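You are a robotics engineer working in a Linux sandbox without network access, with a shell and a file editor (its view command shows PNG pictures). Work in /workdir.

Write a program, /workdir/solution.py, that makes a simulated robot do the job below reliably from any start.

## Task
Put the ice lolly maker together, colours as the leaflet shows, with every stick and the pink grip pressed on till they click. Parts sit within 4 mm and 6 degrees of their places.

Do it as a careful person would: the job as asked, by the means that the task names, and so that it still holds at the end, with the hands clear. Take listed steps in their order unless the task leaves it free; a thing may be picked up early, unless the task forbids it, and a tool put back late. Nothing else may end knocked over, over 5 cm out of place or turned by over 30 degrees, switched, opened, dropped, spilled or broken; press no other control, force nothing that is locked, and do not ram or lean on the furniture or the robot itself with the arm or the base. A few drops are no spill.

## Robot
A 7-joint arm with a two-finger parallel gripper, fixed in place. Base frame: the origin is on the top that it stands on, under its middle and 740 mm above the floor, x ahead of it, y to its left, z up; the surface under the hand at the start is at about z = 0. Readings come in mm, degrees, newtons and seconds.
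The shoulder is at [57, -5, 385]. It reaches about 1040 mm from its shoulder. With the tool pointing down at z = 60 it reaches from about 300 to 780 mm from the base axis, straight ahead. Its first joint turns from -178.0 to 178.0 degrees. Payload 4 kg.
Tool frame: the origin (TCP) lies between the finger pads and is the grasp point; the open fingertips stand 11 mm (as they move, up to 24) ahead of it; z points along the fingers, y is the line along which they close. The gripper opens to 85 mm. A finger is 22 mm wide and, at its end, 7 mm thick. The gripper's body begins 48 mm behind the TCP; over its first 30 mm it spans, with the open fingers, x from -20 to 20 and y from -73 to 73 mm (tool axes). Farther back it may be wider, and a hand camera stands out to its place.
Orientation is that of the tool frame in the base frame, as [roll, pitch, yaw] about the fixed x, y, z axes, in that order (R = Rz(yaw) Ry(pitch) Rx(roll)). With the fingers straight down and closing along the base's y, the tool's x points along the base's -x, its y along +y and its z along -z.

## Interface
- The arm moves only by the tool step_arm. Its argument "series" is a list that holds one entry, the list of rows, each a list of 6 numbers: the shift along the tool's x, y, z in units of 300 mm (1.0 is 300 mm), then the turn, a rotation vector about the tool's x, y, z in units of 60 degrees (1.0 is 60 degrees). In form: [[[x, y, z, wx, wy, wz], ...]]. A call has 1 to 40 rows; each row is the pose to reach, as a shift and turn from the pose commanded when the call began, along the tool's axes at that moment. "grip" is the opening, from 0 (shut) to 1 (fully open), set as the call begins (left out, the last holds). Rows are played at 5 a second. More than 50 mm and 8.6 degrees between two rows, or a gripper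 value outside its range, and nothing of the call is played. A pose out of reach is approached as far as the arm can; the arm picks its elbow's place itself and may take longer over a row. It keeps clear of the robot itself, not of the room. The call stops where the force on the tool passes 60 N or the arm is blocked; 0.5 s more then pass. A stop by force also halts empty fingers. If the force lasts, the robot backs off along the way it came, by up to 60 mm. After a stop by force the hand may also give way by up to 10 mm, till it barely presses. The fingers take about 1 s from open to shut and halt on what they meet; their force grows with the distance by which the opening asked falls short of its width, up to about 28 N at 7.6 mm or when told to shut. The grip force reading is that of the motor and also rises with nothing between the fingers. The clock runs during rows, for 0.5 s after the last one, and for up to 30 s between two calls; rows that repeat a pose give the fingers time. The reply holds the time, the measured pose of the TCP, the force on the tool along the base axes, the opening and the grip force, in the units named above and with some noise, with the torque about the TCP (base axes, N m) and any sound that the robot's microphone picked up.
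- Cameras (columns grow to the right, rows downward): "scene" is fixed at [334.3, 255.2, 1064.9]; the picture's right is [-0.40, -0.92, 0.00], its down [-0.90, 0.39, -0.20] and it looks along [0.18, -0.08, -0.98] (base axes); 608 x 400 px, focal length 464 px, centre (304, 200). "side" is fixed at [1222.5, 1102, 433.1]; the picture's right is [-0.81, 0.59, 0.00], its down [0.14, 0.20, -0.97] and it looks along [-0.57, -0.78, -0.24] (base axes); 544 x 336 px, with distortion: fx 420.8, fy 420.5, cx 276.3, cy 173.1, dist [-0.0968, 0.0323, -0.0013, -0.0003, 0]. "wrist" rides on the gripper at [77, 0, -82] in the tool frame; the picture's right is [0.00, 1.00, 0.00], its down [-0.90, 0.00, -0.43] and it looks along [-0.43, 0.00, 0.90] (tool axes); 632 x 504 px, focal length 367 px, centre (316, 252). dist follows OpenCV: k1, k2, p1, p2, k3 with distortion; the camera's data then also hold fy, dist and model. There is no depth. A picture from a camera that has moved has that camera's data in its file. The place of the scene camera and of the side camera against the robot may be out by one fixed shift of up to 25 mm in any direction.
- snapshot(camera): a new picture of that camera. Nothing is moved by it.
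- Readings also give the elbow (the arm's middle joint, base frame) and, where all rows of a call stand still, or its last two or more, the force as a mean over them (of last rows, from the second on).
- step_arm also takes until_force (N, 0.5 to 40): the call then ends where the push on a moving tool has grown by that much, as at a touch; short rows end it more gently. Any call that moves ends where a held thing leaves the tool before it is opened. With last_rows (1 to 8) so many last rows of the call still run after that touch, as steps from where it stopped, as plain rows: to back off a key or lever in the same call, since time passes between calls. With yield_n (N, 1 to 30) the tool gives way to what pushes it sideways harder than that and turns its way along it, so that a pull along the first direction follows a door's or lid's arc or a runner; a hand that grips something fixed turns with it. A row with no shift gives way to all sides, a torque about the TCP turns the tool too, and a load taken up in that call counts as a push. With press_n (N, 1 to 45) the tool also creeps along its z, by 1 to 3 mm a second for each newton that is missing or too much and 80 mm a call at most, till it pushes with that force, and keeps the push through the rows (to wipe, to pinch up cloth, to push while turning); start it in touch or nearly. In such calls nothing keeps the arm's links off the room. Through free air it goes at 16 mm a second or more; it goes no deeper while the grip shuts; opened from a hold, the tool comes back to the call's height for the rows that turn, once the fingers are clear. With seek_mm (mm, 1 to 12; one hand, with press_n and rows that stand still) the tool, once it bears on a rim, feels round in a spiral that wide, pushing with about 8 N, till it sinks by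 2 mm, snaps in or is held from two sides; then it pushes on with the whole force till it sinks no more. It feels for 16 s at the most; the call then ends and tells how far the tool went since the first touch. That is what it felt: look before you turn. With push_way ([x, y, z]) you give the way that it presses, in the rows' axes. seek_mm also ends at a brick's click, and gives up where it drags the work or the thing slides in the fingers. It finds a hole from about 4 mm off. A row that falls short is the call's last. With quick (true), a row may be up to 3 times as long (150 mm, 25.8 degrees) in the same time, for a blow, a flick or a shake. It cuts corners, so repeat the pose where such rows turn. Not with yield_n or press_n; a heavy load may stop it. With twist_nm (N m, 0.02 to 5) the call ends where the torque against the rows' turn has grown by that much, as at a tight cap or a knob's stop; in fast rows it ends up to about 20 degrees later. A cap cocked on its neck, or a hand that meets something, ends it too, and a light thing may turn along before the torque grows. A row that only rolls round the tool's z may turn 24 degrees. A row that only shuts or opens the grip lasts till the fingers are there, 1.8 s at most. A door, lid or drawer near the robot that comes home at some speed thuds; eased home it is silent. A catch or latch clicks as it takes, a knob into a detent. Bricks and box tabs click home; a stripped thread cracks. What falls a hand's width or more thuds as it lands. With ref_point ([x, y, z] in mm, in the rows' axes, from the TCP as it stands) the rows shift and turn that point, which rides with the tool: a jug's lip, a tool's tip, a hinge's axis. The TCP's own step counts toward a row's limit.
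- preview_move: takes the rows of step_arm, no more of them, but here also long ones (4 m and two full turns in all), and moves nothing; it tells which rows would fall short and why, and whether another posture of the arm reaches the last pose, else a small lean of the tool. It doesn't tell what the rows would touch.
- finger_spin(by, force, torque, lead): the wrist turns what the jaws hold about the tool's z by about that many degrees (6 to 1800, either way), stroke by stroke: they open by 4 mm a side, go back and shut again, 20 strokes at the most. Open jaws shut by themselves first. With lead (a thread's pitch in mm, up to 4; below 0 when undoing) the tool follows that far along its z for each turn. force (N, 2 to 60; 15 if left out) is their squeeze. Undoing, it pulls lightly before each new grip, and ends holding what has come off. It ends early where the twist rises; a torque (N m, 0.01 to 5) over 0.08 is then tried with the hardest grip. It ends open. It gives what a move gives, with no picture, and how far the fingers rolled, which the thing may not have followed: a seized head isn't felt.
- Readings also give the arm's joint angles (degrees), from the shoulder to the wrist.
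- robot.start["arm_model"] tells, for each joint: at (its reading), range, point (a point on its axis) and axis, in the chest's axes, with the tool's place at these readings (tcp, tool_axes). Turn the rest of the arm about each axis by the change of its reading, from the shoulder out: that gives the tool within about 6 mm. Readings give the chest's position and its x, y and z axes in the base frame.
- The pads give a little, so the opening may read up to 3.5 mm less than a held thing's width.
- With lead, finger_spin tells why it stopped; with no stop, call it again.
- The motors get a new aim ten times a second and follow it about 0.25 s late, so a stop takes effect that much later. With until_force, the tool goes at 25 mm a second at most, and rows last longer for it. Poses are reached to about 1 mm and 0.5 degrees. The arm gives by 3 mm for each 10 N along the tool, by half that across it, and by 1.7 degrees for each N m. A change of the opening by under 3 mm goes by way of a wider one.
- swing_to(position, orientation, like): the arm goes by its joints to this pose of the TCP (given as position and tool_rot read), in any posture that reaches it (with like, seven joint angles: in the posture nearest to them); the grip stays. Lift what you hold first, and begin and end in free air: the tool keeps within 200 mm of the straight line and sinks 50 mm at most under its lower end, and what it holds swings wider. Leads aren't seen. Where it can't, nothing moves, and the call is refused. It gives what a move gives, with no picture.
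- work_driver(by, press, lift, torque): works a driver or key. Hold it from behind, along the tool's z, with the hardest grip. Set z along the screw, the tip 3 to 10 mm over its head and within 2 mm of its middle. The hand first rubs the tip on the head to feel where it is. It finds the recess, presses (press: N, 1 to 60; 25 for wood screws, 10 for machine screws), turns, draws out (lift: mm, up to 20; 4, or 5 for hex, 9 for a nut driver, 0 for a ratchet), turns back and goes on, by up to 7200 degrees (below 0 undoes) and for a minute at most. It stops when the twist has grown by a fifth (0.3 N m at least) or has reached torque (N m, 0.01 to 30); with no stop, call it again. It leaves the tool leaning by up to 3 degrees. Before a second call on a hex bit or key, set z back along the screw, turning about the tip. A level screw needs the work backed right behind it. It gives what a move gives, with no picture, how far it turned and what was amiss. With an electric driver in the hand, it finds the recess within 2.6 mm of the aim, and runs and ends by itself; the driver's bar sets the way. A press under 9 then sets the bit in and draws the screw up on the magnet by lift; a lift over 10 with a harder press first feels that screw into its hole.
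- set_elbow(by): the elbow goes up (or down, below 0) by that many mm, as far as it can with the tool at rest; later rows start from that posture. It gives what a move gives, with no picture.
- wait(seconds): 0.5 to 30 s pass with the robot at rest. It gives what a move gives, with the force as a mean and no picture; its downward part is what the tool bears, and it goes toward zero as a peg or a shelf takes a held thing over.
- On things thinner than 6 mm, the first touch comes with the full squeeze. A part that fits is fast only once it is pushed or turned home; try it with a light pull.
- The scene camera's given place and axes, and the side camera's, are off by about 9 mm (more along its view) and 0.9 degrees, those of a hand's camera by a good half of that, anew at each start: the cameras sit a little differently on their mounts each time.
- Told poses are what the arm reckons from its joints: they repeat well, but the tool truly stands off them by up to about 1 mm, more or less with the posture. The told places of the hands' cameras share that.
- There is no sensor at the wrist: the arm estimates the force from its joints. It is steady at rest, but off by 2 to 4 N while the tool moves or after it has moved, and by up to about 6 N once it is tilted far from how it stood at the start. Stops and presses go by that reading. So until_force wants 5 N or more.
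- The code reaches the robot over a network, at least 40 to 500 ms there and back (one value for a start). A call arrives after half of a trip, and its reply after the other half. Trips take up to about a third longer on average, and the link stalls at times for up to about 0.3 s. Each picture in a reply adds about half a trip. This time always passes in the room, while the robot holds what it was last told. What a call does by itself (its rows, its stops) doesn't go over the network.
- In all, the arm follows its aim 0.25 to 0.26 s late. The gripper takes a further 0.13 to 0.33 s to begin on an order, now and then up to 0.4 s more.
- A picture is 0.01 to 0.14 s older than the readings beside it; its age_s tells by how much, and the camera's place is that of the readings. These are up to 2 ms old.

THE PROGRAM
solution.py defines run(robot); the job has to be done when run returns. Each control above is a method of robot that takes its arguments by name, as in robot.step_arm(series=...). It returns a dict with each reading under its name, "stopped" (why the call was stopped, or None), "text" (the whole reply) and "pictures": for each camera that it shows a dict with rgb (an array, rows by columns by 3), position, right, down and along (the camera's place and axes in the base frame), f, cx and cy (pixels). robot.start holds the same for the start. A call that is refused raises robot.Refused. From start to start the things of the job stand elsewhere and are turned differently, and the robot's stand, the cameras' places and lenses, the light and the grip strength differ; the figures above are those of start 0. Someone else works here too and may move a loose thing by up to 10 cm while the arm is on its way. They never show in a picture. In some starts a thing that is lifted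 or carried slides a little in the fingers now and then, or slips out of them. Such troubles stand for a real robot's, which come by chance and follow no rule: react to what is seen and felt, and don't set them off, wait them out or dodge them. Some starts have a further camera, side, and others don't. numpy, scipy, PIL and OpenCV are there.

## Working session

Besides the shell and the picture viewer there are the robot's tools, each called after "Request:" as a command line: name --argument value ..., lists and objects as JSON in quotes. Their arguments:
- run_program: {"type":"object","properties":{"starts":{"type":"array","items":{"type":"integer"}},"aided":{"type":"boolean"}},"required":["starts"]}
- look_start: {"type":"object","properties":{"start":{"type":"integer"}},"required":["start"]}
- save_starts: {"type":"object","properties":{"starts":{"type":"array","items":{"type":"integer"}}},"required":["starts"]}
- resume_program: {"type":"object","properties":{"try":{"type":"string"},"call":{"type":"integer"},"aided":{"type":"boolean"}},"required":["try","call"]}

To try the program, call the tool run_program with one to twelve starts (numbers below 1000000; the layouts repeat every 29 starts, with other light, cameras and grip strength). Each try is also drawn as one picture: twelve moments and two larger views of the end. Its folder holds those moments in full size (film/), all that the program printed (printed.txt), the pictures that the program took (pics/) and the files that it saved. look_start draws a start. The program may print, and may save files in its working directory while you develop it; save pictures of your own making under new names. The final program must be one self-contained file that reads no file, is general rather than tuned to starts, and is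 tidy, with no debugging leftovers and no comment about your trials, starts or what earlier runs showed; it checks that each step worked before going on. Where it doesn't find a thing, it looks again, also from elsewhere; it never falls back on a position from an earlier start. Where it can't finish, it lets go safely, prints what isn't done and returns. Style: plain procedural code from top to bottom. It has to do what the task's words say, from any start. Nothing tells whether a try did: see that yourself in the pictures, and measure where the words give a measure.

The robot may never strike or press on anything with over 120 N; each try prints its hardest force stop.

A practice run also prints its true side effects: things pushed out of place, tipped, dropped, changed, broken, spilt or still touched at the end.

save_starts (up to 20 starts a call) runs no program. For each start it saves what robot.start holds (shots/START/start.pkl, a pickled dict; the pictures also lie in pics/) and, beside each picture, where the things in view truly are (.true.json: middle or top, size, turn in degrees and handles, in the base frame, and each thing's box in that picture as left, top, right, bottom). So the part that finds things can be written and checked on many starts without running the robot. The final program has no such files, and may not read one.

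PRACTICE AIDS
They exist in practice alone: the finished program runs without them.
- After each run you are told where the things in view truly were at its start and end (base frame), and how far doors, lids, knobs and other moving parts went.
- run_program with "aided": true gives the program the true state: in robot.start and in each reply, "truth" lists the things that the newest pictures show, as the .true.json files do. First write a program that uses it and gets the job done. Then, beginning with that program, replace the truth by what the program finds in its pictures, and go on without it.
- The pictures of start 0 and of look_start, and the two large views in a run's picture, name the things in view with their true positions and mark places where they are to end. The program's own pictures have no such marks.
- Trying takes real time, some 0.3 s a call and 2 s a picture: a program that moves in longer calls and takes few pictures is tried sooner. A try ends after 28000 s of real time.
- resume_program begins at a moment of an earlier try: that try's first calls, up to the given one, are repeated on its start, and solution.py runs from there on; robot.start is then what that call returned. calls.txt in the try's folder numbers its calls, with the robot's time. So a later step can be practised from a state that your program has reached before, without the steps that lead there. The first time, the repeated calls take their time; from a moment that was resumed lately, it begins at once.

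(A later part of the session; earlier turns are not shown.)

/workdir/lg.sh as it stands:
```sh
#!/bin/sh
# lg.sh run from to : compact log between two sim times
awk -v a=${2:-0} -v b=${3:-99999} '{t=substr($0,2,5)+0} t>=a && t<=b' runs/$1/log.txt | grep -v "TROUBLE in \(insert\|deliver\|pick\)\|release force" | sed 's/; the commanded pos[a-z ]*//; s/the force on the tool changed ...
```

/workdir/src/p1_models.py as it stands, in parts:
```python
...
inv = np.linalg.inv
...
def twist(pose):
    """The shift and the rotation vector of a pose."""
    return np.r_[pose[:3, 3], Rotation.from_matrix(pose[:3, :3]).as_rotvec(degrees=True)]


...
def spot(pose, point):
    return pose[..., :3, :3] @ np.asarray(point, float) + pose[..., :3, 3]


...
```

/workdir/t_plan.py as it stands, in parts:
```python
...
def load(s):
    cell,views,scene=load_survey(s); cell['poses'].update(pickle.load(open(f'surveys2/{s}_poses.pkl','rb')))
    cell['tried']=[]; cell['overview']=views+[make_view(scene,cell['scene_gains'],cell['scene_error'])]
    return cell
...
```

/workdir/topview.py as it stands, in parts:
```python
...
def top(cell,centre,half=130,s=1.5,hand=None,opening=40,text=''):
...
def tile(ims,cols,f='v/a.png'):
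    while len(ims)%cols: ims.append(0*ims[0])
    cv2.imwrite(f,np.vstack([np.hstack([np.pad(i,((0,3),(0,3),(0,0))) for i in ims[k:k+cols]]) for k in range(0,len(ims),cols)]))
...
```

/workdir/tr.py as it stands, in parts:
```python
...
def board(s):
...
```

Request:
run_program --starts '[61,62,64,69,71,74,76,79,80,83]' --aided true

```text
start 61: the program ran to its end; ended at 997 s after 483 calls; force stops 0; side effects: none; picture: runs/019_start61/film.png
truly, at the start (base frame, mm): pale blue deck plate middle [779.0, 418.0, 33.0], turned -45.0 degrees; red lolly mould middle [531.0, 46.0, 60.0], turned 157.0 degrees; orange lolly mould middle [636.0, 396.0, 60.0], turned -45.0 degrees; yellow lolly mould middle [564.0, 402.0, 60.0], turned 37.0 degrees; green lolly mould middle [693.0, 339.0, 60.0], turned -45.0 degrees; blue lolly mould middle [750.0, 283.0, 60.0], turned -45.0 degrees; purple lolly mould middle [664.0, 196.0, 60.0], turned -168.0 degrees; red lolly stick middle [217.0, 16.0, 36.0], turned 70.0 degrees; orange lolly stick middle [302.0, -171.0, 38.0], turned -46.0 degrees; yellow lolly stick middle [568.0, 113.0, 36.0], turned -83.0 degrees; green lolly stick middle [303.0, 130.0, 36.0], turned 136.0 degrees; blue lolly stick middle [276.0, -40.0, 36.0], turned 115.0 degrees; purple lolly stick middle [410.0, 56.0, 74.0], turned -135.0 degrees; pink carrying grip middle [333.0, -90.0, 48.0], turned 52.0 degrees; white lolly stand middle [488.0, 226.0, 82.0], turned -135.0 degrees; walnut drying board middle [527.0, 187.0, 40.0], turned -135.0 degrees
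truly, at the end (base frame, mm): pale blue deck plate middle [489.0, 227.0, 105.0], turned 45.0 degrees; red lolly mould middle [566.0, 244.0, 68.0], turned -135.0 degrees; orange lolly mould middle [519.0, 197.0, 68.0], turned 45.0 degrees; yellow lolly mould middle [473.0, 150.0, 68.0], turned 44.0 degrees; green lolly mould middle [506.0, 305.0, 68.0], turned 45.0 degrees; blue lolly mould middle [459.0, 257.0, 68.0], turned 45.0 degrees; purple lolly mould middle [411.0, 211.0, 68.0], turned -136.0 degrees; red lolly stick middle [566.0, 244.0, 102.0], turned 45.0 degrees; orange lolly stick middle [520.0, 198.0, 102.0], turned -135.0 degrees; yellow lolly stick middle [473.0, 151.0, 102.0], turned -135.0 degrees; green lolly stick middle [506.0, 305.0, 101.0], turned -135.0 degrees; blue lolly stick middle [459.0, 258.0, 102.0], turned 45.0 degrees; purple lolly stick middle [411.0, 212.0, 101.0], turned 45.0 degrees; pink carrying grip middle [489.0, 227.0, 146.0], turned -135.0 degrees; white lolly stand middle [489.0, 227.0, 82.0], turned -135.0 degrees; walnut drying board middle [527.0, 187.0, 40.0], turned -135.0 degrees
The lolly maker is put together.
t 996.6 real 1554 cpu 84

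start 62: the program ran to its end; ended at 564 s after 218 calls; force stops 0; side effects: none; picture: runs/019_start62/film.png
truly, at the start (base frame, mm): pale blue deck plate middle [779.0, 348.0, 33.0], turned -45.0 degrees; red lolly mould middle [590.0, 279.0, 60.0], turned -45.0 degrees; orange lolly mould middle [636.0, 325.0, 60.0], turned -45.0 degrees; yellow lolly mould middle [704.0, 166.0, 60.0], turned -45.0 degrees; green lolly mould middle [639.0, 136.0, 60.0], turned 116.0 degrees; blue lolly mould middle [750.0, 212.0, 60.0], turned -45.0 degrees; purple lolly mould middle [647.0, 223.0, 60.0], turned -45.0 degrees; red lolly stick middle [202.0, -57.0, 36.0], turned -25.0 degrees; orange lolly stick middle [523.0, -26.0, 36.0], turned 118.0 degrees; yellow lolly stick middle [365.0, -233.0, 38.0], turned 43.0 degrees; green lolly stick middle [544.0, 51.0, 36.0], turned 104.0 degrees; blue lolly stick middle [296.0, -187.0, 36.0], turned -19.0 degrees; purple lolly stick middle [619.0, 76.0, 36.0], turned -160.0 degrees; pink carrying grip middle [322.0, 73.0, 48.0], turned 21.0 degrees; white lolly stand middle [488.0, 155.0, 82.0], turned -135.0 degrees; walnut drying board middle [527.0, 117.0, 40.0], turned -135.0 degrees
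truly, at the end (base frame, mm): pale blue deck plate middle [490.0, 155.0, 105.0], turned -135.0 degrees; red lolly mould middle [567.0, 172.0, 68.0], turned 45.0 degrees; orange lolly mould middle [520.0, 126.0, 68.0], turned 45.0 degrees; yellow lolly mould middle [474.0, 79.0, 68.0], turned 45.0 degrees; green lolly mould middle [618.0, 124.0, 40.0], turned 112.0 degrees; blue lolly mould middle [242.0, -471.0, 40.0], turned -149.0 degrees; purple lolly mould middle [388.0, 415.0, 40.0], turned 30.0 degrees; red lolly stick middle [202.0, -57.0, 36.0], turned -25.0 degrees; orange lolly stick middle [523.0, -26.0, 36.0], turned 118.0 degrees; yellow lolly stick middle [365.0, -233.0, 38.0], turned 43.0 degrees; green lolly stick middle [544.0, 51.0, 36.0], turned 104.0 degrees; blue lolly stick middle [296.0, -187.0, 36.0], turned -19.0 degrees; purple lolly stick middle [619.0, 64.0, 36.0], turned -158.0 degrees; pink carrying grip middle [322.0, 73.0, 48.0], turned 21.0 degrees; lolly leaflet middle [731.0, -80.0, 133.0], turned -139.0 degrees; walnut drying board middle [527.0, 117.0, 40.0], turned -135.0 degrees
green mould: the arm stopped on its way
green mould: the green mould has slipped out of the fingers
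green mould: the purple stick isn't where it was
green mould: there is no way to take the green mould
green mould: there is no way to take the green mould
green mould: there is no way to take the green mould
green mould: there is no way to take the green mould
green mould: there is no way to take the green mould
green mould: there is no way to take the green mould
green mould: there is no way to take the green mould
green mould: there is no way to take the green mould
green mould: there is no way to take the green mould
green mould: there is no way to take the green mould
Stopped: the green mould won't go in its place.
Not in place: green mould, blue mould, purple mould, red stick, orange stick, yellow stick, green stick, blue stick, purple stick, pink grip
t 563.5 real 806 cpu 121

start 64: the program ran to its end; ended at 1100 s after 514 calls; force stops 0; side effects: none; picture: runs/019_start64/film.png
truly, at the start (base frame, mm): pale blue deck plate middle [779.0, 348.0, 33.0], turned -45.0 degrees; red lolly mould middle [590.0, 279.0, 60.0], turned -45.0 degrees; orange lolly mould middle [636.0, 325.0, 60.0], turned -45.0 degrees; yellow lolly mould middle [704.0, 166.0, 60.0], turned -45.0 degrees; green lolly mould middle [693.0, 269.0, 60.0], turned -45.0 degrees; blue lolly mould middle [750.0, 212.0, 60.0], turned -45.0 degrees; purple lolly mould middle [643.0, 78.0, 60.0], turned -32.0 degrees; red lolly stick middle [267.0, -146.0, 36.0], turned -113.0 degrees; orange lolly stick middle [265.0, 33.0, 36.0], turned -52.0 degrees; yellow lolly stick middle [548.0, 43.0, 36.0], turned 89.0 degrees; green lolly stick middle [400.0, -124.0, 74.0], turned -135.0 degrees; blue lolly stick middle [328.0, -210.0, 36.0], turned 147.0 degrees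; purple lolly stick middle [410.0, -14.0, 74.0], turned -135.0 degrees; pink carrying grip middle [247.0, -52.0, 48.0], turned -58.0 degrees; walnut drying board middle [527.0, 117.0, 40.0], turned -135.0 degrees; white lolly stand middle [488.0, 156.0, 82.0], turned -135.0 degrees
truly, at the end (base frame, mm): pale blue deck plate middle [490.0, 155.0, 105.0], turned 46.0 degrees; red lolly mould middle [567.0, 173.0, 68.0], turned 45.0 degrees; orange lolly mould middle [521.0, 125.0, 68.0], turned -134.0 degrees; yellow lolly mould middle [474.0, 79.0, 68.0], turned 46.0 degrees; green lolly mould middle [506.0, 232.0, 68.0], turned 46.0 degrees; blue lolly mould middle [460.0, 185.0, 68.0], turned -134.0 degrees; purple lolly mould middle [413.0, 138.0, 68.0], turned -135.0 degrees; red lolly stick middle [567.0, 173.0, 102.0], turned -134.0 degrees; orange lolly stick middle [521.0, 125.0, 102.0], turned -134.0 degrees; yellow lolly stick middle [474.0, 79.0, 102.0], turned -134.0 degrees; green lolly stick middle [507.0, 233.0, 101.0], turned 46.0 degrees; blue lolly stick middle [460.0, 186.0, 102.0], turned 46.0 degrees; purple lolly stick middle [413.0, 138.0, 101.0], turned -134.0 degrees; pink carrying grip middle [489.0, 155.0, 146.0], turned -134.0 degrees; white lolly stand middle [489.0, 155.0, 82.0], turned -135.0 degrees; walnut drying board middle [527.0, 117.0, 40.0], turned -135.0 degrees
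pale deck: the arm stopped on its way
pale deck: the pale deck has slipped out of the fingers
orange mould: the arm stopped on its way
orange mould: the orange mould has slipped out of the fingers
orange stick: the arm stopped on its way
orange stick: the orange stick has slipped out of the fingers
The lolly maker is put together.
t 1099.1 real 1714 cpu 86

start 69: the program ran to its end; ended at 741 s after 382 calls; force stops 0; side effects: none; picture: runs/019_start69/film.png
truly, at the start (base frame, mm): pale blue deck plate middle [779.0, 348.0, 33.0], turned -45.0 degrees; red lolly mould middle [610.0, 95.0, 60.0], turned -12.0 degrees; orange lolly mould middle [651.0, 416.0, 60.0], turned -124.0 degrees; yellow lolly mould middle [704.0, 166.0, 60.0], turned -45.0 degrees; green lolly mould middle [693.0, 269.0, 60.0], turned -45.0 degrees; blue lolly mould middle [750.0, 212.0, 60.0], turned -45.0 degrees; purple lolly mould middle [647.0, 223.0, 60.0], turned -45.0 degrees; red lolly stick middle [350.0, -74.0, 74.0], turned -135.0 degrees; orange lolly stick middle [460.0, -64.0, 74.0], turned -135.0 degrees; yellow lolly stick middle [564.0, 0.0, 37.0], turned 65.0 degrees; green lolly stick middle [240.0, -79.0, 36.0], turned 147.0 degrees; blue lolly stick middle [301.0, -25.0, 74.0], turned -135.0 degrees; purple lolly stick middle [410.0, -14.0, 74.0], turned -135.0 degrees; pink carrying grip middle [303.0, -179.0, 48.0], turned -177.0 degrees; white lolly stand middle [488.0, 155.0, 82.0], turned -135.0 degrees; walnut drying board middle [527.0, 117.0, 40.0], turned -135.0 degrees
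truly, at the end (base frame, mm): pale blue deck plate middle [487.0, 157.0, 105.0], turned -135.0 degrees; red lolly mould middle [564.0, 173.0, 68.0], turned 45.0 degrees; orange lolly mould middle [517.0, 127.0, 68.0], turned -135.0 degrees; yellow lolly mould middle [471.0, 79.0, 68.0], turned -135.0 degrees; green lolly mould middle [504.0, 234.0, 68.0], turned 45.0 degrees; blue lolly mould middle [456.0, 188.0, 68.0], turned 45.0 degrees; purple lolly mould middle [409.0, 141.0, 68.0], turned 45.0 degrees; red lolly stick middle [564.0, 173.0, 102.0], turned -135.0 degrees; orange lolly stick middle [517.0, 127.0, 102.0], turned 45.0 degrees; yellow lolly stick middle [471.0, 80.0, 102.0], turned 45.0 degrees; green lolly stick middle [504.0, 234.0, 102.0], turned 45.0 degrees; blue lolly stick middle [456.0, 187.0, 102.0], turned -135.0 degrees; purple lolly stick middle [409.0, 141.0, 101.0], turned 45.0 degrees; pink carrying grip middle [487.0, 156.0, 146.0], turned -135.0 degrees; walnut drying board middle [527.0, 117.0, 40.0], turned -135.0 degrees; white lolly stand middle [487.0, 156.0, 82.0], turned -135.0 degrees
The lolly maker is put together.
t 740.6 real 1241 cpu 63

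start 71: the program ran to its end; ended at 853 s after 414 calls; force stops 0; side effects: none; picture: runs/019_start71/film.png
truly, at the start (base frame, mm): pale blue deck plate middle [318.0, 160.0, 33.0], turned 44.0 degrees; red lolly mould middle [357.0, -46.0, 60.0], turned 45.0 degrees; orange lolly mould middle [235.0, 10.0, 60.0], turned -84.0 degrees; yellow lolly mould middle [470.0, 67.0, 60.0], turned 45.0 degrees; green lolly mould middle [517.0, 32.0, 60.0], turned 162.0 degrees; blue lolly mould middle [612.0, -32.0, 60.0], turned -160.0 degrees; purple lolly mould middle [414.0, 11.0, 60.0], turned 45.0 degrees; red lolly stick middle [858.0, -298.0, 36.0], turned -69.0 degrees; orange lolly stick middle [608.0, -118.0, 36.0], turned 95.0 degrees; yellow lolly stick middle [601.0, -276.0, 74.0], turned -45.0 degrees; green lolly stick middle [689.0, -384.0, 69.0], turned 30.0 degrees; blue lolly stick middle [542.0, -301.0, 34.0], turned -180.0 degrees; purple lolly stick middle [651.0, -226.0, 74.0], turned -45.0 degrees; pink carrying grip middle [786.0, -374.0, 48.0], turned -53.0 degrees; lolly leaflet middle [699.0, 99.0, 133.0], turned -47.0 degrees
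truly, at the end (base frame, mm): pale blue deck plate middle [482.0, -148.0, 105.0], turned -45.0 degrees; red lolly mould middle [467.0, -71.0, 68.0], turned -45.0 degrees; orange lolly mould middle [513.0, -117.0, 68.0], turned 135.0 degrees; yellow lolly mould middle [560.0, -163.0, 68.0], turned 135.0 degrees; green lolly mould middle [406.0, -131.0, 68.0], turned 135.0 degrees; blue lolly mould middle [453.0, -178.0, 68.0], turned 135.0 degrees; purple lolly mould middle [499.0, -224.0, 68.0], turned 135.0 degrees; red lolly stick middle [467.0, -71.0, 102.0], turned 135.0 degrees; orange lolly stick middle [513.0, -117.0, 102.0], turned -45.0 degrees; yellow lolly stick middle [560.0, -164.0, 102.0], turned -45.0 degrees; green lolly stick middle [406.0, -131.0, 102.0], turned 135.0 degrees; blue lolly stick middle [453.0, -178.0, 101.0], turned 135.0 degrees; purple lolly stick middle [499.0, -225.0, 101.0], turned -45.0 degrees; pink carrying grip middle [482.0, -148.0, 146.0], turned 135.0 degrees; white lolly stand middle [482.0, -148.0, 82.0], turned -45.0 degrees; walnut drying board middle [520.0, -110.0, 40.0], turned -45.0 degrees
The lolly maker is put together.
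t 852.9 real 1422 cpu 69

start 74: the program ran to its end; ended at 1170 s after 490 calls; force stops 0; side effects: none; picture: runs/019_start74/film.png
truly, at the start (base frame, mm): pale blue deck plate middle [779.0, 348.0, 33.0], turned -45.0 degrees; red lolly mould middle [590.0, 279.0, 60.0], turned -45.0 degrees; orange lolly mould middle [593.0, 360.0, 60.0], turned -134.0 degrees; yellow lolly mould middle [704.0, 166.0, 60.0], turned -45.0 degrees; green lolly mould middle [693.0, 269.0, 60.0], turned -45.0 degrees; blue lolly mould middle [750.0, 212.0, 60.0], turned -45.0 degrees; purple lolly mould middle [652.0, 119.0, 60.0], turned -126.0 degrees; red lolly stick middle [548.0, 4.0, 36.0], turned -137.0 degrees; orange lolly stick middle [291.0, -137.0, 36.0], turned -143.0 degrees; yellow lolly stick middle [599.0, 70.0, 36.0], turned -20.0 degrees; green lolly stick middle [225.0, -44.0, 36.0], turned 21.0 degrees; blue lolly stick middle [271.0, 67.0, 28.0], turned -45.0 degrees; purple lolly stick middle [321.0, 90.0, 34.0], turned 134.0 degrees; pink carrying grip middle [300.0, -202.0, 48.0], turned 52.0 degrees; lolly leaflet middle [780.0, -43.0, 133.0], turned -143.0 degrees; walnut drying board middle [527.0, 117.0, 40.0], turned -135.0 degrees
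truly, at the end (base frame, mm): pale blue deck plate middle [486.0, 156.0, 105.0], turned 45.0 degrees; red lolly mould middle [563.0, 172.0, 68.0], turned 45.0 degrees; orange lolly mould middle [517.0, 125.0, 68.0], turned -134.0 degrees; yellow lolly mould middle [471.0, 78.0, 68.0], turned -135.0 degrees; green lolly mould middle [502.0, 233.0, 68.0], turned 45.0 degrees; blue lolly mould middle [455.0, 186.0, 68.0], turned 44.0 degrees; purple lolly mould middle [409.0, 140.0, 68.0], turned 45.0 degrees; red lolly stick middle [564.0, 172.0, 102.0], turned -136.0 degrees; orange lolly stick middle [518.0, 125.0, 102.0], turned -134.0 degrees; yellow lolly stick middle [471.0, 79.0, 102.0], turned -136.0 degrees; green lolly stick middle [501.0, 233.0, 102.0], turned 44.0 degrees; blue lolly stick middle [455.0, 186.0, 101.0], turned -135.0 degrees; purple lolly stick middle [409.0, 140.0, 101.0], turned 45.0 degrees; pink carrying grip middle [487.0, 156.0, 146.0], turned -135.0 degrees; white lolly stand middle [487.0, 156.0, 82.0], turned -135.0 degrees; walnut drying board middle [527.0, 117.0, 40.0], turned -135.0 degrees
purple stick: the purple stick isn't where it was
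The lolly maker is put together.
t 1169.4 real 1713 cpu 82

start 76: the program ran to its end; ended at 967 s after 474 calls; force stops 0; side effects: none; picture: runs/019_start76/film.png
truly, at the start (base frame, mm): pale blue deck plate middle [897.0, -105.0, 33.0], turned -90.0 degrees; red lolly mould middle [715.0, -20.0, 60.0], turned -90.0 degrees; orange lolly mould middle [780.0, -20.0, 60.0], turned -90.0 degrees; yellow lolly mould middle [662.0, -160.0, 60.0], turned 103.0 degrees; green lolly mould middle [780.0, -100.0, 60.0], turned -90.0 degrees; blue lolly mould middle [780.0, -180.0, 60.0], turned -90.0 degrees; purple lolly mould middle [715.0, -100.0, 60.0], turned -90.0 degrees; red lolly stick middle [481.0, -195.0, 36.0], turned -90.0 degrees; orange lolly stick middle [244.0, -229.0, 38.0], turned 3.0 degrees; yellow lolly stick middle [363.0, 28.0, 36.0], turned -89.0 degrees; green lolly stick middle [183.0, 206.0, 16.0], turned -153.0 degrees; blue lolly stick middle [572.0, -187.0, 36.0], turned 31.0 degrees; purple lolly stick middle [380.0, -100.0, 74.0], turned 180.0 degrees; pink carrying grip middle [176.0, -32.0, 48.0], turned -48.0 degrees; lolly leaflet middle [624.0, -394.0, 133.0], turned 173.0 degrees; walnut drying board middle [555.0, -90.0, 40.0], turned -180.0 degrees
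truly, at the end (base frame, mm): pale blue deck plate middle [555.0, -35.0, 105.0], turned 0.0 degrees; red lolly mould middle [621.0, -77.0, 68.0], turned 0.0 degrees; orange lolly mould middle [555.0, -78.0, 68.0], turned 179.0 degrees; yellow lolly mould middle [488.0, -78.0, 68.0], turned 180.0 degrees; green lolly mould middle [621.0, 7.0, 68.0], turned 0.0 degrees; blue lolly mould middle [554.0, 8.0, 68.0], turned 0.0 degrees; purple lolly mould middle [489.0, 9.0, 68.0], turned 0.0 degrees; red lolly stick middle [621.0, -77.0, 102.0], turned 180.0 degrees; orange lolly stick middle [555.0, -78.0, 102.0], turned -180.0 degrees; yellow lolly stick middle [488.0, -78.0, 102.0], turned 180.0 degrees; green lolly stick middle [621.0, 7.0, 101.0], turned 0.0 degrees; blue lolly stick middle [555.0, 8.0, 102.0], turned -1.0 degrees; purple lolly stick middle [488.0, 9.0, 101.0], turned 179.0 degrees; pink carrying grip middle [555.0, -35.0, 146.0], turned 180.0 degrees; white lolly stand middle [555.0, -35.0, 82.0], turned 180.0 degrees; walnut drying board middle [555.0, -90.0, 40.0], turned 180.0 degrees
orange mould: the arm stopped on its way
orange mould: the orange mould has slipped out of the fingers
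yellow mould: the yellow mould has slipped out of the fingers
The lolly maker is put together.
t 967.0 real 1548 cpu 87

start 79: the program ran to its end; ended at 799 s after 377 calls; force stops 0; side effects: none; picture: runs/019_start79/film.png
truly, at the start (base frame, mm): pale blue deck plate middle [760.0, 431.0, 33.0], turned -55.0 degrees; red lolly mould middle [626.0, 315.0, 60.0], turned -45.0 degrees; orange lolly mould middle [672.0, 360.0, 60.0], turned -45.0 degrees; yellow lolly mould middle [739.0, 201.0, 60.0], turned -45.0 degrees; green lolly mould middle [728.0, 304.0, 60.0], turned -45.0 degrees; blue lolly mould middle [785.0, 247.0, 60.0], turned -45.0 degrees; purple lolly mould middle [668.0, 91.0, 60.0], turned -11.0 degrees; red lolly stick middle [273.0, -68.0, 36.0], turned 24.0 degrees; orange lolly stick middle [495.0, -28.0, 74.0], turned -135.0 degrees; yellow lolly stick middle [368.0, -189.0, 36.0], turned 0.0 degrees; green lolly stick middle [608.0, 33.0, 36.0], turned -14.0 degrees; blue lolly stick middle [336.0, 11.0, 74.0], turned -135.0 degrees; purple lolly stick middle [542.0, 31.0, 36.0], turned 129.0 degrees; pink carrying grip middle [325.0, -113.0, 48.0], turned -45.0 degrees; white lolly stand middle [523.0, 191.0, 82.0], turned -135.0 degrees; walnut drying board middle [562.0, 152.0, 40.0], turned -135.0 degrees
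truly, at the end (base frame, mm): pale blue deck plate middle [523.0, 189.0, 105.0], turned 45.0 degrees; red lolly mould middle [600.0, 205.0, 68.0], turned 45.0 degrees; orange lolly mould middle [554.0, 158.0, 68.0], turned -135.0 degrees; yellow lolly mould middle [508.0, 112.0, 68.0], turned 45.0 degrees; green lolly mould middle [539.0, 266.0, 68.0], turned -135.0 degrees; blue lolly mould middle [493.0, 218.0, 68.0], turned -134.0 degrees; purple lolly mould middle [446.0, 171.0, 68.0], turned 45.0 degrees; red lolly stick middle [600.0, 205.0, 102.0], turned -134.0 degrees; orange lolly stick middle [555.0, 158.0, 102.0], turned 45.0 degrees; yellow lolly stick middle [507.0, 111.0, 102.0], turned -135.0 degrees; green lolly stick middle [540.0, 266.0, 102.0], turned 45.0 degrees; blue lolly stick middle [492.0, 218.0, 102.0], turned -135.0 degrees; purple lolly stick middle [446.0, 171.0, 102.0], turned 45.0 degrees; pink carrying grip middle [523.0, 190.0, 146.0], turned 45.0 degrees; walnut drying board middle [562.0, 152.0, 40.0], turned -135.0 degrees; white lolly stand middle [523.0, 190.0, 82.0], turned -135.0 degrees
red stick: the red stick isn't where it was
The lolly maker is put together.
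t 799.0 real 1291 cpu 61

start 80: the program ran to its end; ended at 884 s after 424 calls; force stops 0; side effects: none; picture: runs/019_start80/film.png
truly, at the start (base frame, mm): pale blue deck plate middle [241.0, 793.0, 33.0], turned -9.0 degrees; red lolly mould middle [410.0, 355.0, 60.0], turned 103.0 degrees; orange lolly mould middle [220.0, 680.0, 60.0], turned 0.0 degrees; yellow lolly mould middle [380.0, 615.0, 60.0], turned 0.0 degrees; green lolly mould middle [375.0, 469.0, 60.0], turned -146.0 degrees; blue lolly mould middle [380.0, 680.0, 60.0], turned 0.0 degrees; purple lolly mould middle [377.0, 537.0, 60.0], turned 106.0 degrees; red lolly stick middle [300.0, 195.0, 74.0], turned -90.0 degrees; orange lolly stick middle [370.0, 280.0, 74.0], turned -90.0 degrees; yellow lolly stick middle [-46.0, 305.0, 16.0], turned -75.0 degrees; green lolly stick middle [402.0, 114.0, 36.0], turned -62.0 degrees; blue lolly stick middle [277.0, 133.0, 36.0], turned 165.0 degrees; purple lolly stick middle [355.0, 399.0, 34.0], turned -88.0 degrees; pink carrying grip middle [183.0, 135.0, 48.0], turned 105.0 degrees; white lolly stand middle [235.0, 455.0, 82.0], turned -90.0 degrees; walnut drying board middle [290.0, 455.0, 40.0], turned -90.0 degrees
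truly, at the end (base frame, mm): pale blue deck plate middle [234.0, 455.0, 105.0], turned -90.0 degrees; red lolly mould middle [278.0, 522.0, 68.0], turned 90.0 degrees; orange lolly mould middle [277.0, 455.0, 68.0], turned -89.0 degrees; yellow lolly mould middle [277.0, 390.0, 68.0], turned 90.0 degrees; green lolly mould middle [191.0, 522.0, 68.0], turned -90.0 degrees; blue lolly mould middle [191.0, 455.0, 68.0], turned -90.0 degrees; purple lolly mould middle [192.0, 389.0, 68.0], turned 90.0 degrees; red lolly stick middle [278.0, 522.0, 102.0], turned -90.0 degrees; orange lolly stick middle [277.0, 456.0, 102.0], turned 90.0 degrees; yellow lolly stick middle [277.0, 390.0, 102.0], turned -90.0 degrees; green lolly stick middle [191.0, 521.0, 101.0], turned 90.0 degrees; blue lolly stick middle [191.0, 455.0, 102.0], turned 90.0 degrees; purple lolly stick middle [193.0, 388.0, 102.0], turned 90.0 degrees; pink carrying grip middle [235.0, 455.0, 146.0], turned -90.0 degrees; white lolly stand middle [235.0, 455.0, 82.0], turned -90.0 degrees; walnut drying board middle [290.0, 455.0, 40.0], turned -90.0 degrees
yellow stick: the arm stopped on its way
yellow stick: the yellow stick has slipped out of the fingers
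The lolly maker is put together.
t 883.6 real 1394 cpu 64

start 83: the program ran to its end; ended at 963 s after 439 calls; force stops 0; side effects: caddy leaflet was pushed out of place; picture: runs/019_start83/film.png
truly, at the start (base frame, mm): pale blue deck plate middle [744.0, 313.0, 33.0], turned -45.0 degrees; red lolly mould middle [559.0, 326.0, 60.0], turned 40.0 degrees; orange lolly mould middle [601.0, 290.0, 60.0], turned -45.0 degrees; yellow lolly mould middle [489.0, -40.0, 60.0], turned -105.0 degrees; green lolly mould middle [607.0, 124.0, 60.0], turned 133.0 degrees; blue lolly mould middle [714.0, 177.0, 60.0], turned -45.0 degrees; purple lolly mould middle [579.0, 29.0, 60.0], turned -176.0 degrees; red lolly stick middle [254.0, -165.0, 36.0], turned 143.0 degrees; orange lolly stick middle [424.0, -99.0, 74.0], turned -135.0 degrees; yellow lolly stick middle [325.0, 0.0, 74.0], turned -135.0 degrees; green lolly stick middle [364.0, -159.0, 74.0], turned -135.0 degrees; blue lolly stick middle [207.0, -115.0, 36.0], turned -96.0 degrees; purple lolly stick middle [301.0, -218.0, 36.0], turned 77.0 degrees; pink carrying grip middle [228.0, -12.0, 48.0], turned 59.0 degrees; white lolly stand middle [453.0, 120.0, 82.0], turned -135.0 degrees; walnut drying board middle [491.0, 81.0, 40.0], turned -135.0 degrees
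truly, at the end (base frame, mm): pale blue deck plate middle [453.0, 122.0, 105.0], turned 45.0 degrees; red lolly mould middle [531.0, 139.0, 68.0], turned -135.0 degrees; orange lolly mould middle [483.0, 92.0, 68.0], turned 46.0 degrees; yellow lolly mould middle [436.0, 46.0, 68.0], turned 45.0 degrees; green lolly mould middle [468.0, 200.0, 68.0], turned -135.0 degrees; blue lolly mould middle [421.0, 153.0, 68.0], turned 45.0 degrees; purple lolly mould middle [376.0, 106.0, 68.0], turned -135.0 degrees; red lolly stick middle [531.0, 139.0, 102.0], turned -135.0 degrees; orange lolly stick middle [483.0, 92.0, 102.0], turned 46.0 degrees; yellow lolly stick middle [436.0, 46.0, 102.0], turned -134.0 degrees; green lolly stick middle [468.0, 200.0, 101.0], turned 45.0 degrees; blue lolly stick middle [421.0, 153.0, 101.0], turned 45.0 degrees; purple lolly stick middle [377.0, 106.0, 102.0], turned -135.0 degrees; pink carrying grip middle [453.0, 121.0, 146.0], turned 44.0 degrees; white lolly stand middle [453.0, 121.0, 82.0], turned -135.0 degrees; walnut drying board middle [491.0, 81.0, 40.0], turned -135.0 degrees
The lolly maker is put together.
t 962.4 real 1514 cpu 67
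```

```bash
cd /workdir; grep -h -c REFUSED runs/019_*/log.txt | tr '\n' ' '; grep -h "REFUSED\|blocked" runs/019_*/log.txt | cut -c1-200; ./lg.sh 019_start62 150 520 | grep -v "TROUBLE in \(travel\|bring\|plan\)" | head -70
```

```text
0 0 1 0 0 0 0 0 11 0 [  641 c298 p60]    REFUSED swing_to [33.0, 38.0, -2.0, 106.0, -95.0, 16.0, 52.0] [37.0, 55.0, 0.0, 79.0, -20.0, 55.0, 125.0] it found no way there; nothing moved
[  601 c282 p52]    REFUSED swing_to [92.0, 61.0, 22.0, 98.0, -92.0, -62.0, -15.0] [111.0, 72.0, 0.0, 78.0, -105.0, -105.0, 29.0] it found no way there; nothing moved
[  713 c332 p61]    REFUSED swing_to [61.0, 15.0, 1.0, 70.0, -68.0, -16.0, -10.0] [60.0, 15.0, 0.0, 70.0, -117.0, -81.0, 21.0] it found no way there; nothing moved
[  864 c400 p72]    REFUSED swing_to [85.0, 32.0, -3.0, 100.0, 32.0, 52.0, 71.0] [88.0, 24.0, 0.0, 92.0, 22.0, 64.0, 82.0] it found no way there; nothing moved
[  866 c401 p72]    REFUSED swing_to [84.0, 28.0, -5.0, 96.0, 29.0, 59.0, 75.0] [88.0, 24.0, 0.0, 92.0, 22.0, 64.0, 82.0] it found no way there; nothing moved
[  868 c402 p72]    REFUSED swing_to [84.0, 26.0, -6.0, 94.0, 28.0, 62.0, 76.0] [88.0, 24.0, 0.0, 92.0, 22.0, 64.0, 82.0] it found no way there; nothing moved
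[  869 c403 p72]    REFUSED swing_to [85.0, 26.0, -4.0, 93.0, 25.0, 64.0, 79.0] [88.0, 24.0, 0.0, 92.0, 22.0, 64.0, 82.0] it found no way there; nothing moved
[  869 c403 p72]    REFUSED swing_to [85.0, 26.0, -4.0, 93.0, 25.0, 64.0, 79.0] [87.0, 25.0, -2.0, 92.0, 24.0, 64.0, 80.0] it found no way there; nothing moved
[  870 c404 p72]    REFUSED swing_to [85.0, 26.0, -4.0, 92.0, 25.0, 64.0, 79.0] [87.0, 25.0, -2.0, 92.0, 24.0, 64.0, 80.0] it found no way there; nothing moved
[  872 c405 p72]    REFUSED swing_to [85.0, 25.0, -5.0, 92.0, 25.0, 64.0, 80.0] [88.0, 24.0, 0.0, 92.0, 22.0, 64.0, 82.0] it found no way there; nothing moved
[  872 c405 p72]    REFUSED swing_to [85.0, 25.0, -5.0, 92.0, 25.0, 64.0, 80.0] [87.0, 25.0, -2.0, 92.0, 24.0, 64.0, 81.0] it found no way there; nothing moved
[  873 c406 p72]    REFUSED swing_to [85.0, 25.0, -5.0, 92.0, 25.0, 65.0, 80.0] [88.0, 24.0, 0.0, 92.0, 22.0, 64.0, 82.0] it found no way there; nothing moved
[ 162 c67 p16] hold orange mould op 50.0 merit 0.91 [-1.2,-0,0.5,0.4,-1,0.1] [143,14] err [0.1,0.1,0.6] dtilt 0.7
[ 162 c67 p16] insert 2.2
[ 174 c73 p17] hold orange mould op 50.0 merit 0.88 [-0,0,0,-0,0,-0] [89,67] err [1.2,-0.4,0.4] dtilt -0.8
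[ 174 c73 p17] follow pale deck True [0,0] 3 [697,28] err [0.2,0.5,0.4] dtilt 0.1
[ 188 c80 p18] rest orange mould tilt 0 [1.8,0.5] 1 err [0.6,0.5,1.7] dtilt 0.4
[ 188 c80 p18] SEATED orange mould
[ 188 c80 p18] PICK yellow mould tilt 1 w27.7 lean 0 skew 0 world 1 gap 18 cost 1.1 slide 0 
[ 202 c84 p19] follow yellow mould True [0,0] 4 [120,13] err [0.9,0.4,0.9] dtilt 0.5
[ 217 c91 p20] hold yellow mould op 27.5 merit 0.74 [-1.1,0,-0.1,-0.8,-0.5,0.2] [60,59] err [0.5,0.5,0.4] dtilt 0.4
[ 217 c91 p20] insert 1.1
[ 226 c95 p21] hold yellow mould op 27.5 merit 0.93 [0,0,0,-0,-0,-0] [77,42] err [0.3,-0.2,0.6] dtilt -0.6
[ 226 c95 p21] follow pale deck True [0,0] 4 [582,0] err [0.2,0.5,0.4] dtilt 0.1
[ 240 c102 p22] rest yellow mould tilt 0 [1.1,0.3] 1 err [1.1,-0.2,0.8] dtilt 0.2
[ 240 c102 p22] SEATED yellow mould
[ 240 c102 p22] PICK green mould tilt 0 w27.7 lean 0 skew 0 world 0 gap 18 cost 1.1 slide 0 
[ 250 c105 p23] follow green mould True [0.1,0.4] 4 [161,7] err [0.4,0.7,0.8] dtilt 0.2
[ 263 c112 p24] hold green mould op 27.5 merit 0.88 [-0.7,0,-0.3,-0.7,-0.3,0.1] [108,11] err [0.1,-0,0.6] dtilt -0.4
[ 263 c112 p24] insert 1.2
[ 266 c114 p24] ! swing_to the held thing left the tool[] [0.4,-1.5,1.8]
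[ 270 c116 p24] SEARCH green mould
[ 277 c120 p26] examine green mould True err [-0.1,1,-0.5] dtilt 0.4
[ 277 c120 p26] found green mould tilt 84 err [-0.1,1,-0.5] dtilt 0.4
[ 277 c120 p26] PICK purple stick tilt 103 w12.4 lean 120 skew 0 world 17 gap 18 cost 2.0 slide 28 STAGE
[ 299 c124 p27] follow purple stick False [0,0] 3 [12,200] err [0.6,11.6,1.3] dtilt 0.5
[ 302 c125 p27] PICK purple mould tilt 0 w27.7 lean 0 skew 0 world 0 gap 18 cost 0.0 slide 0 STAGE
[ 322 c129 p28] follow purple mould True [0.2,0.1] 4 [132,4] err [1.1,-0.2,0.9] dtilt 0.3
[ 337 c136 p29] hold purple mould op 27.5 merit 0.86 [-1.6,0,0.3,-0.6,-0.9,0.1] [111,6] err [0.4,0.5,0.1] dtilt 0.6
[ 337 c136 p29] set_down 0.0 tilt 0 [-110,-311,2]
[ 342 c139 p30] hold purple mould op 27.5 merit 0.91 [-0.1,0,0.1,0,0.1,0.1] [85,31] err [-0.2,-0.6,0.4] dtilt -0.8
[ 354 c146 p31] rest purple mould tilt 1 [279,15.2] 1 err [0,0.2,0.6] dtilt 0.8
[ 354 c146 p31] PICK blue mould tilt 0 w27.7 lean 8 skew 0 world 8 gap 18 cost 0.0 slide 0 STAGE
[ 365 c149 p32] follow blue mould True [0,0] 4 [130,2] err [0.5,0.2,1] dtilt 0.1
[ 380 c156 p33] hold blue mould op 27.5 merit 0.91 [-1,0.1,-0.2,-0.3,-0.3,0.3] [94,5] err [0.8,0.3,1.5] dtilt 0.3
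[ 380 c156 p33] set_down 0.0 tilt 0 [615,214,2]
[ 393 c161 p34] hold blue mould op 27.5 merit 0.96 [-0.9,0,4,-0.2,-0,0] [92,9] err [1.4,0.8,0.6] dtilt -0.8
[ 393 c161 p34] set_down 0.0 tilt 0 [615,214,2]
[ 395 c163 p35] hold blue mould op 27.5 merit 0.96 [-0.1,-0,0.1,0,-0,0] [88,13] err [1.3,0.4,0.4] dtilt -0.8
[ 408 c170 p36] rest blue mould tilt 1 [691.5,14.8] 1 err [1.4,0.8,1] dtilt 1.2
[ 415 c171 p36] SEARCH green mould
[ 426 c177 p38] examine green mould True err [0.1,0.9,-0.4] dtilt -0.0
[ 426 c177 p38] found green mould tilt 84 err [0.1,0.9,-0.4] dtilt -0.0
[ 433 c178 p38] SEARCH green mould
[ 441 c182 p40] examine green mould True err [0,1.2,-0.7] dtilt 0.1
[ 441 c182 p40] found green mould tilt 84 err [0,1.2,-0.7] dtilt 0.1
[ 448 c183 p40] SEARCH green mould
[ 457 c187 p42] examine green mould True err [0.2,0.8,-0.4] dtilt -0.4
[ 457 c187 p42] found green mould tilt 84 err [0.2,0.8,-0.4] dtilt -0.4
[ 464 c188 p42] SEARCH green mould
[ 474 c192 p44] examine green mould True err [0.3,0.9,-0.6] dtilt -0.8
[ 474 c192 p44] found green mould tilt 83 err [0.3,0.9,-0.6] dtilt -0.8
[ 481 c193 p44] SEARCH green mould
[ 490 c197 p46] examine green mould True err [0.2,0.9,-0.7] dtilt -0.7
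[ 490 c197 p46] found green mould tilt 83 err [0.2,0.9,-0.7] dtilt -0.7
[ 498 c198 p46] SEARCH green mould
[ 507 c202 p48] examine green mould True err [0.2,0.7,0.1] dtilt -0.6
[ 507 c202 p48] found green mould tilt 83 err [0.2,0.7,0.1] dtilt -0.6
[ 515 c203 p48] SEARCH green mould
```

```bash
cd /workdir; export OMP_NUM_THREADS=1 OPENBLAS_NUM_THREADS=1; cat trk.py topview.py rp.py; python trk.py 019_start83 leaflet | head -20
```

```text
"trk.py RUN name.. : true centres over the snapshots (only changes)"
from rp import *
log=pickle.load(open(glob.glob(f'runs/{sys.argv[1]}*')[0]+'/log.pkl','rb'))
last={}
for e in log:
    for n,t in e['truth'].items():
        if any(k in n for k in sys.argv[2:]) and 'centre' in t:
            c=np.array(t['centre'])
            if n not in last or norm(c-last[n])>2.5: print(e['pics'],e['calls'],n,c.round(),round(t.get('tilt',0)),t.get('turn',t.get('yaw'))); last[n]=c
from dv import *
COL=dict(red=(0,0,255),orange=(0,140,255),yellow=(0,220,220),green=(0,180,0),blue=(255,60,0),purple=(200,0,140),pink=(200,130,255),pale=(255,220,120),white=(230,230,230))
def top(cell,centre,half=130,s=1.5,hand=None,opening=40,text=''):
    B=inv(cell['board']); c=spot(B,centre); n=int(2*half*s); im=np.full((n,n,3),(90,150,170),np.uint8)
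    def px(P): 
        P=apply(B,P); return np.c_[(P[:,0]-c[0]+half)*s,(c[1]+half-P[:,1])*s].round().astype(np.int32)
    def fill(P,col,edge=True):
        h=cv2.convexHull(px(P)); cv2.fillConvexPoly(im,h,col)
        if edge: cv2.polylines(im,[h],True,(0,0,0),1)
    for i,b in enumerate(placed(cell['board'],BOARD)): fill(corners(b),(30,60,100) if i==0 else (140,140,140))
    for b in placed(cell['leaflet'],LEAFLET)[:1]: fill(corners(b),(250,250,250))
    for b in ROBOT_FOOT: fill(corners(b),(60,60,60))
    for nme,P in cell['poses'].items():
        for b in placed(P,shape_of(nme)['boxes']): fill(corners(b),COL[colour_of(nme)])
    if hand is not None:
        for sol in finger_solids(opening): cv2.polylines(im,[cv2.convexHull(px(apply(hand,sol)))],True,(255,255,255),1)
    d=unit((spot(B,SHOULDER)-c)[:2])*[1,-1]; cv2.arrowedLine(im,(30,n-30),(int(30+25*d[0]),int(n-30+25*d[1])),(255,255,255),2)
    cv2.putText(im,text+f' r{norm((centre-SHOULDER)[:2]):.0f}',(3,14),0,0.5,(255,255,255),1)
    return im
def tile(ims,cols,f='v/a.png'):
    while len(ims)%cols: ims.append(0*ims[0])
    cv2.imwrite(f,np.vstack([np.hstack([np.pad(i,((0,3),(0,3),(0,0))) for i in ims[k:k+cols]]) for k in range(0,len(ims),cols)]))
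def planned(s,name):
    cell,views,scene=load_survey(s); cell['poses'].update(pickle.load(open(f'surveys2/{s}_poses.pkl','rb')))
    for n in STEPS[:STEPS.index(name)]:
        base,seat=seat_of(n); cell['poses'][n]=cell['poses'][base]@seat
    return cell,views
if __name__=='__main__':
    ims=[]
    for a in sys.argv[1:]:
        s,c=a.split(':'); name=c+' stick' if ' ' not in c else c
        cell,_=planned(int(s),name); P=cell['poses'][name]
        ims.append(top(cell,P[:3,3],110,1.3,text=f'{s} {name} {tilt(P):.0f}'))
    tile(ims,4)
"replay of the snapshots of a run"
from dv import *
def snaps(run):
    d=glob.glob(f'/workdir/runs/{run}*')[0]
    log=[e for e in pickle.load(open(d+'/log.pkl','rb')) if e['tag']=='snap']
    files=sorted((f for f in glob.glob(d+'/pics/*_wrist.png') if not f.endswith('000_wrist.png')),key=lambda f:int(f.split('/')[-1].split('_')[0]))
    assert len(log)==len(files),(len(log),len(files))
    return {e['pics']:dict(e,file=f) for e,f in zip(log,files)}
def view_of(e):
    c=e['cell']; c['robot']=None; c.setdefault('views',{})
    return hand_view(c,pic(e['file']),c['opening'])
def held_after(S_,p):
    "the hold as it was fitted from picture p"
    e=S_[p]; n,h=e['cell']['held']
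    if p+1 in S_ and S_[p+1]['cell']['held']: h=S_[p+1]['cell']['held'][1]
    return n,h
def holdpic(e,n,h,box=(206,130,426,400),s=1.2):
    v=view_of(e)
    a=draw(v,[(shape_of(n),v['tool']@h)],s,box); b=cv2.resize(labim(without_twin(v,n))[box[1]:box[3],box[0]:box[2]],a.shape[1::-1],interpolation=0)
    cv2.putText(a,f"{e['file'].split('/')[-3][4:]} p{e['pics']}",(3,14),0,.45,(255,255,255),1)
    return np.vstack([a,b])
2 4 lolly leaflet [755. -45. 133.] 0 -134.0
```

```bash
cd /workdir; export OMP_NUM_THREADS=1 OPENBLAS_NUM_THREADS=1; cat > a_tmp.py <<'EOF'
from topview import *
import pickle
log=pickle.load(open('runs/019_start62/log.pkl','rb'))
e=[e for e in log if e['tag'].startswith('pick purple stick')][0]; c=e['cell']
a=top(c,c['poses']['green mould'][:3,3],130,1.6,text='62')
print(spot(inv(c['board']),c['poses']['green mould'][:3,3]), spot(inv(c['board']),c['poses']['green mould']@np.array([0,0,80,1]))[:3] if 0 else '')
log=pickle.load(open('runs/019_start83/log.pkl','rb'))
c=log[-1]['cell']; print('leaflet est',c['leaflet'][:3,3],twist(c['leaflet'])[5], spot(inv(c['board']),c['leaflet'][:3,3]))
print(log[1]['truth'].get('lolly leaflet'))
b=top(log[7]['cell'],c['board'][:3,3],520,0.4,text='83')
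tile([a,b],2)
EOF
python a_tmp.py; grep -n "!\|set_down" runs/019_start83/log.txt | grep -v "changed by as much" | cut -c1-200
```

```text
[-105.12   75.61   34.96] 
leaflet est [755.46 -42.06  -0.11] -132.97825602152358 [-98.41 274.28   0.  ]
{'name': 'lolly leaflet', 'centre': [755.0, -45.0, 133.0], 'size': [420.0, 193.0, 265.0], 'yaw': -134.0, 'tilt': 0, 'foot_top_z': [0.0, 265.0]}
67:[  412 c185 p36]  set_down 3.1 tilt 102 [487.0, 248.0, 17.0]
78:[  511 c228 p42]    ! step_arm None ['heard: snap']  [-3.3, -2.8, 20.6]
115:[  696 c312 p57]  set_down 2.0 tilt 110 [488.0, 249.0, 28.0]
133:[  818 c367 p66]  set_down 2.7 tilt 102 [312.0, 273.0, 17.0]
```

View /workdir/v/a.png

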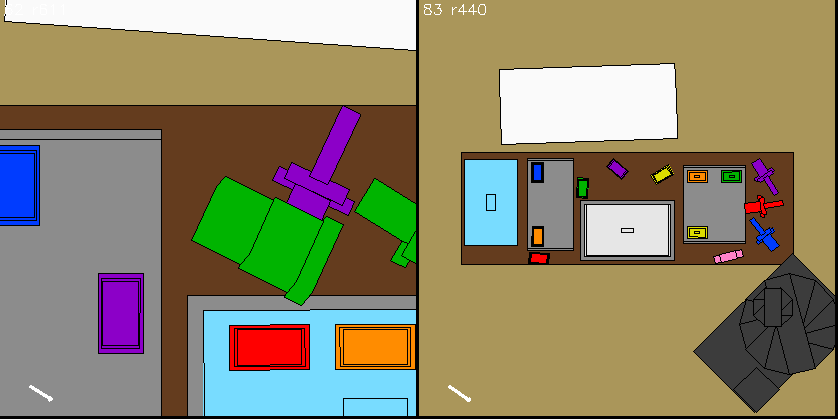

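View /workdir/runs/019_start83/film.png

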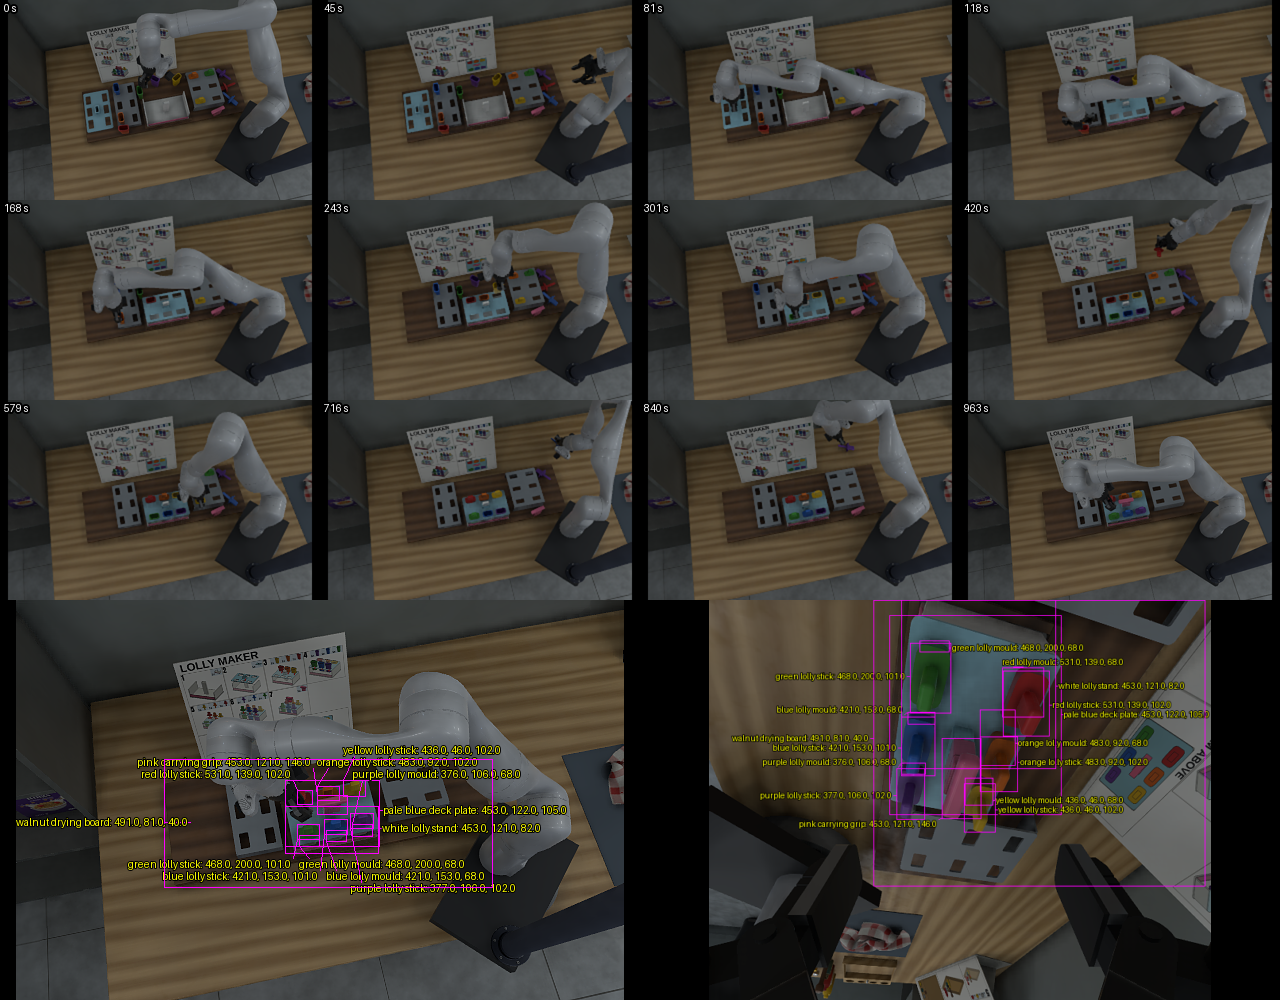

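```bash
cd /workdir; export OMP_NUM_THREADS=1 OPENBLAS_NUM_THREADS=1; ls shots/0 shots/0/pics; ls shots/*/pics/*side.png | wc -l; python - <<'EOF'
import glob,json,collections
c=collections.Counter()
for f in glob.glob('shots/*/pics/*.true.json'):
    t=json.load(open(f))
    for x in (t if isinstance(t,list) else t.get('things',[])): c[x['name']]+=1
print(c)
from tr import *
import numpy as np
for s in range(29):
    B=board(s); print(s, np.round((np.linalg.inv(B)@[0,0,0,1])[:2]), end=' | ')
EOF
ls runs/019_start83/film | head -20
```

```text
shots/0:
pics
start.pkl

shots/0/pics:
000_scene.json
000_scene.png
000_scene.true.json
000_side.json
000_side.png
000_side.true.json
000_wrist.json
000_wrist.png
000_wrist.true.json
29
Counter({'pale blue deck plate': 87, 'red lolly mould': 87, 'orange lolly mould': 87, 'yellow lolly mould': 87, 'green lolly mould': 87, 'blue lolly mould': 87, 'purple lolly mould': 87, 'red lolly stick': 87, 'orange lolly stick': 87, 'yellow lolly stick': 87, 'green lolly stick': 87, 'blue lolly stick': 87, 'purple lolly stick': 87, 'pink carrying grip': 87, 'walnut drying board': 66, 'white lolly stand': 42, 'lolly leaflet': 39})
00_0s.png
01_45s.png
02_81s.png
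03_118s.png
04_168s.png
05_243s.png
06_301s.png
07_420s.png
08_579s.png
09_716s.png
10_840s.png
11_963s.pngTraceback (most recent call last):
  File "<stdin>", line 10, in <module>
    a, wrap = _makearray(a)
              ~~~~~~~~~~^^^
    new = asarray(a)
ValueError: setting an array element with a sequence. The requested array has an inhomogeneous shape after 1 dimensions. The detected shape was (2,) + inhomogeneous part.
```

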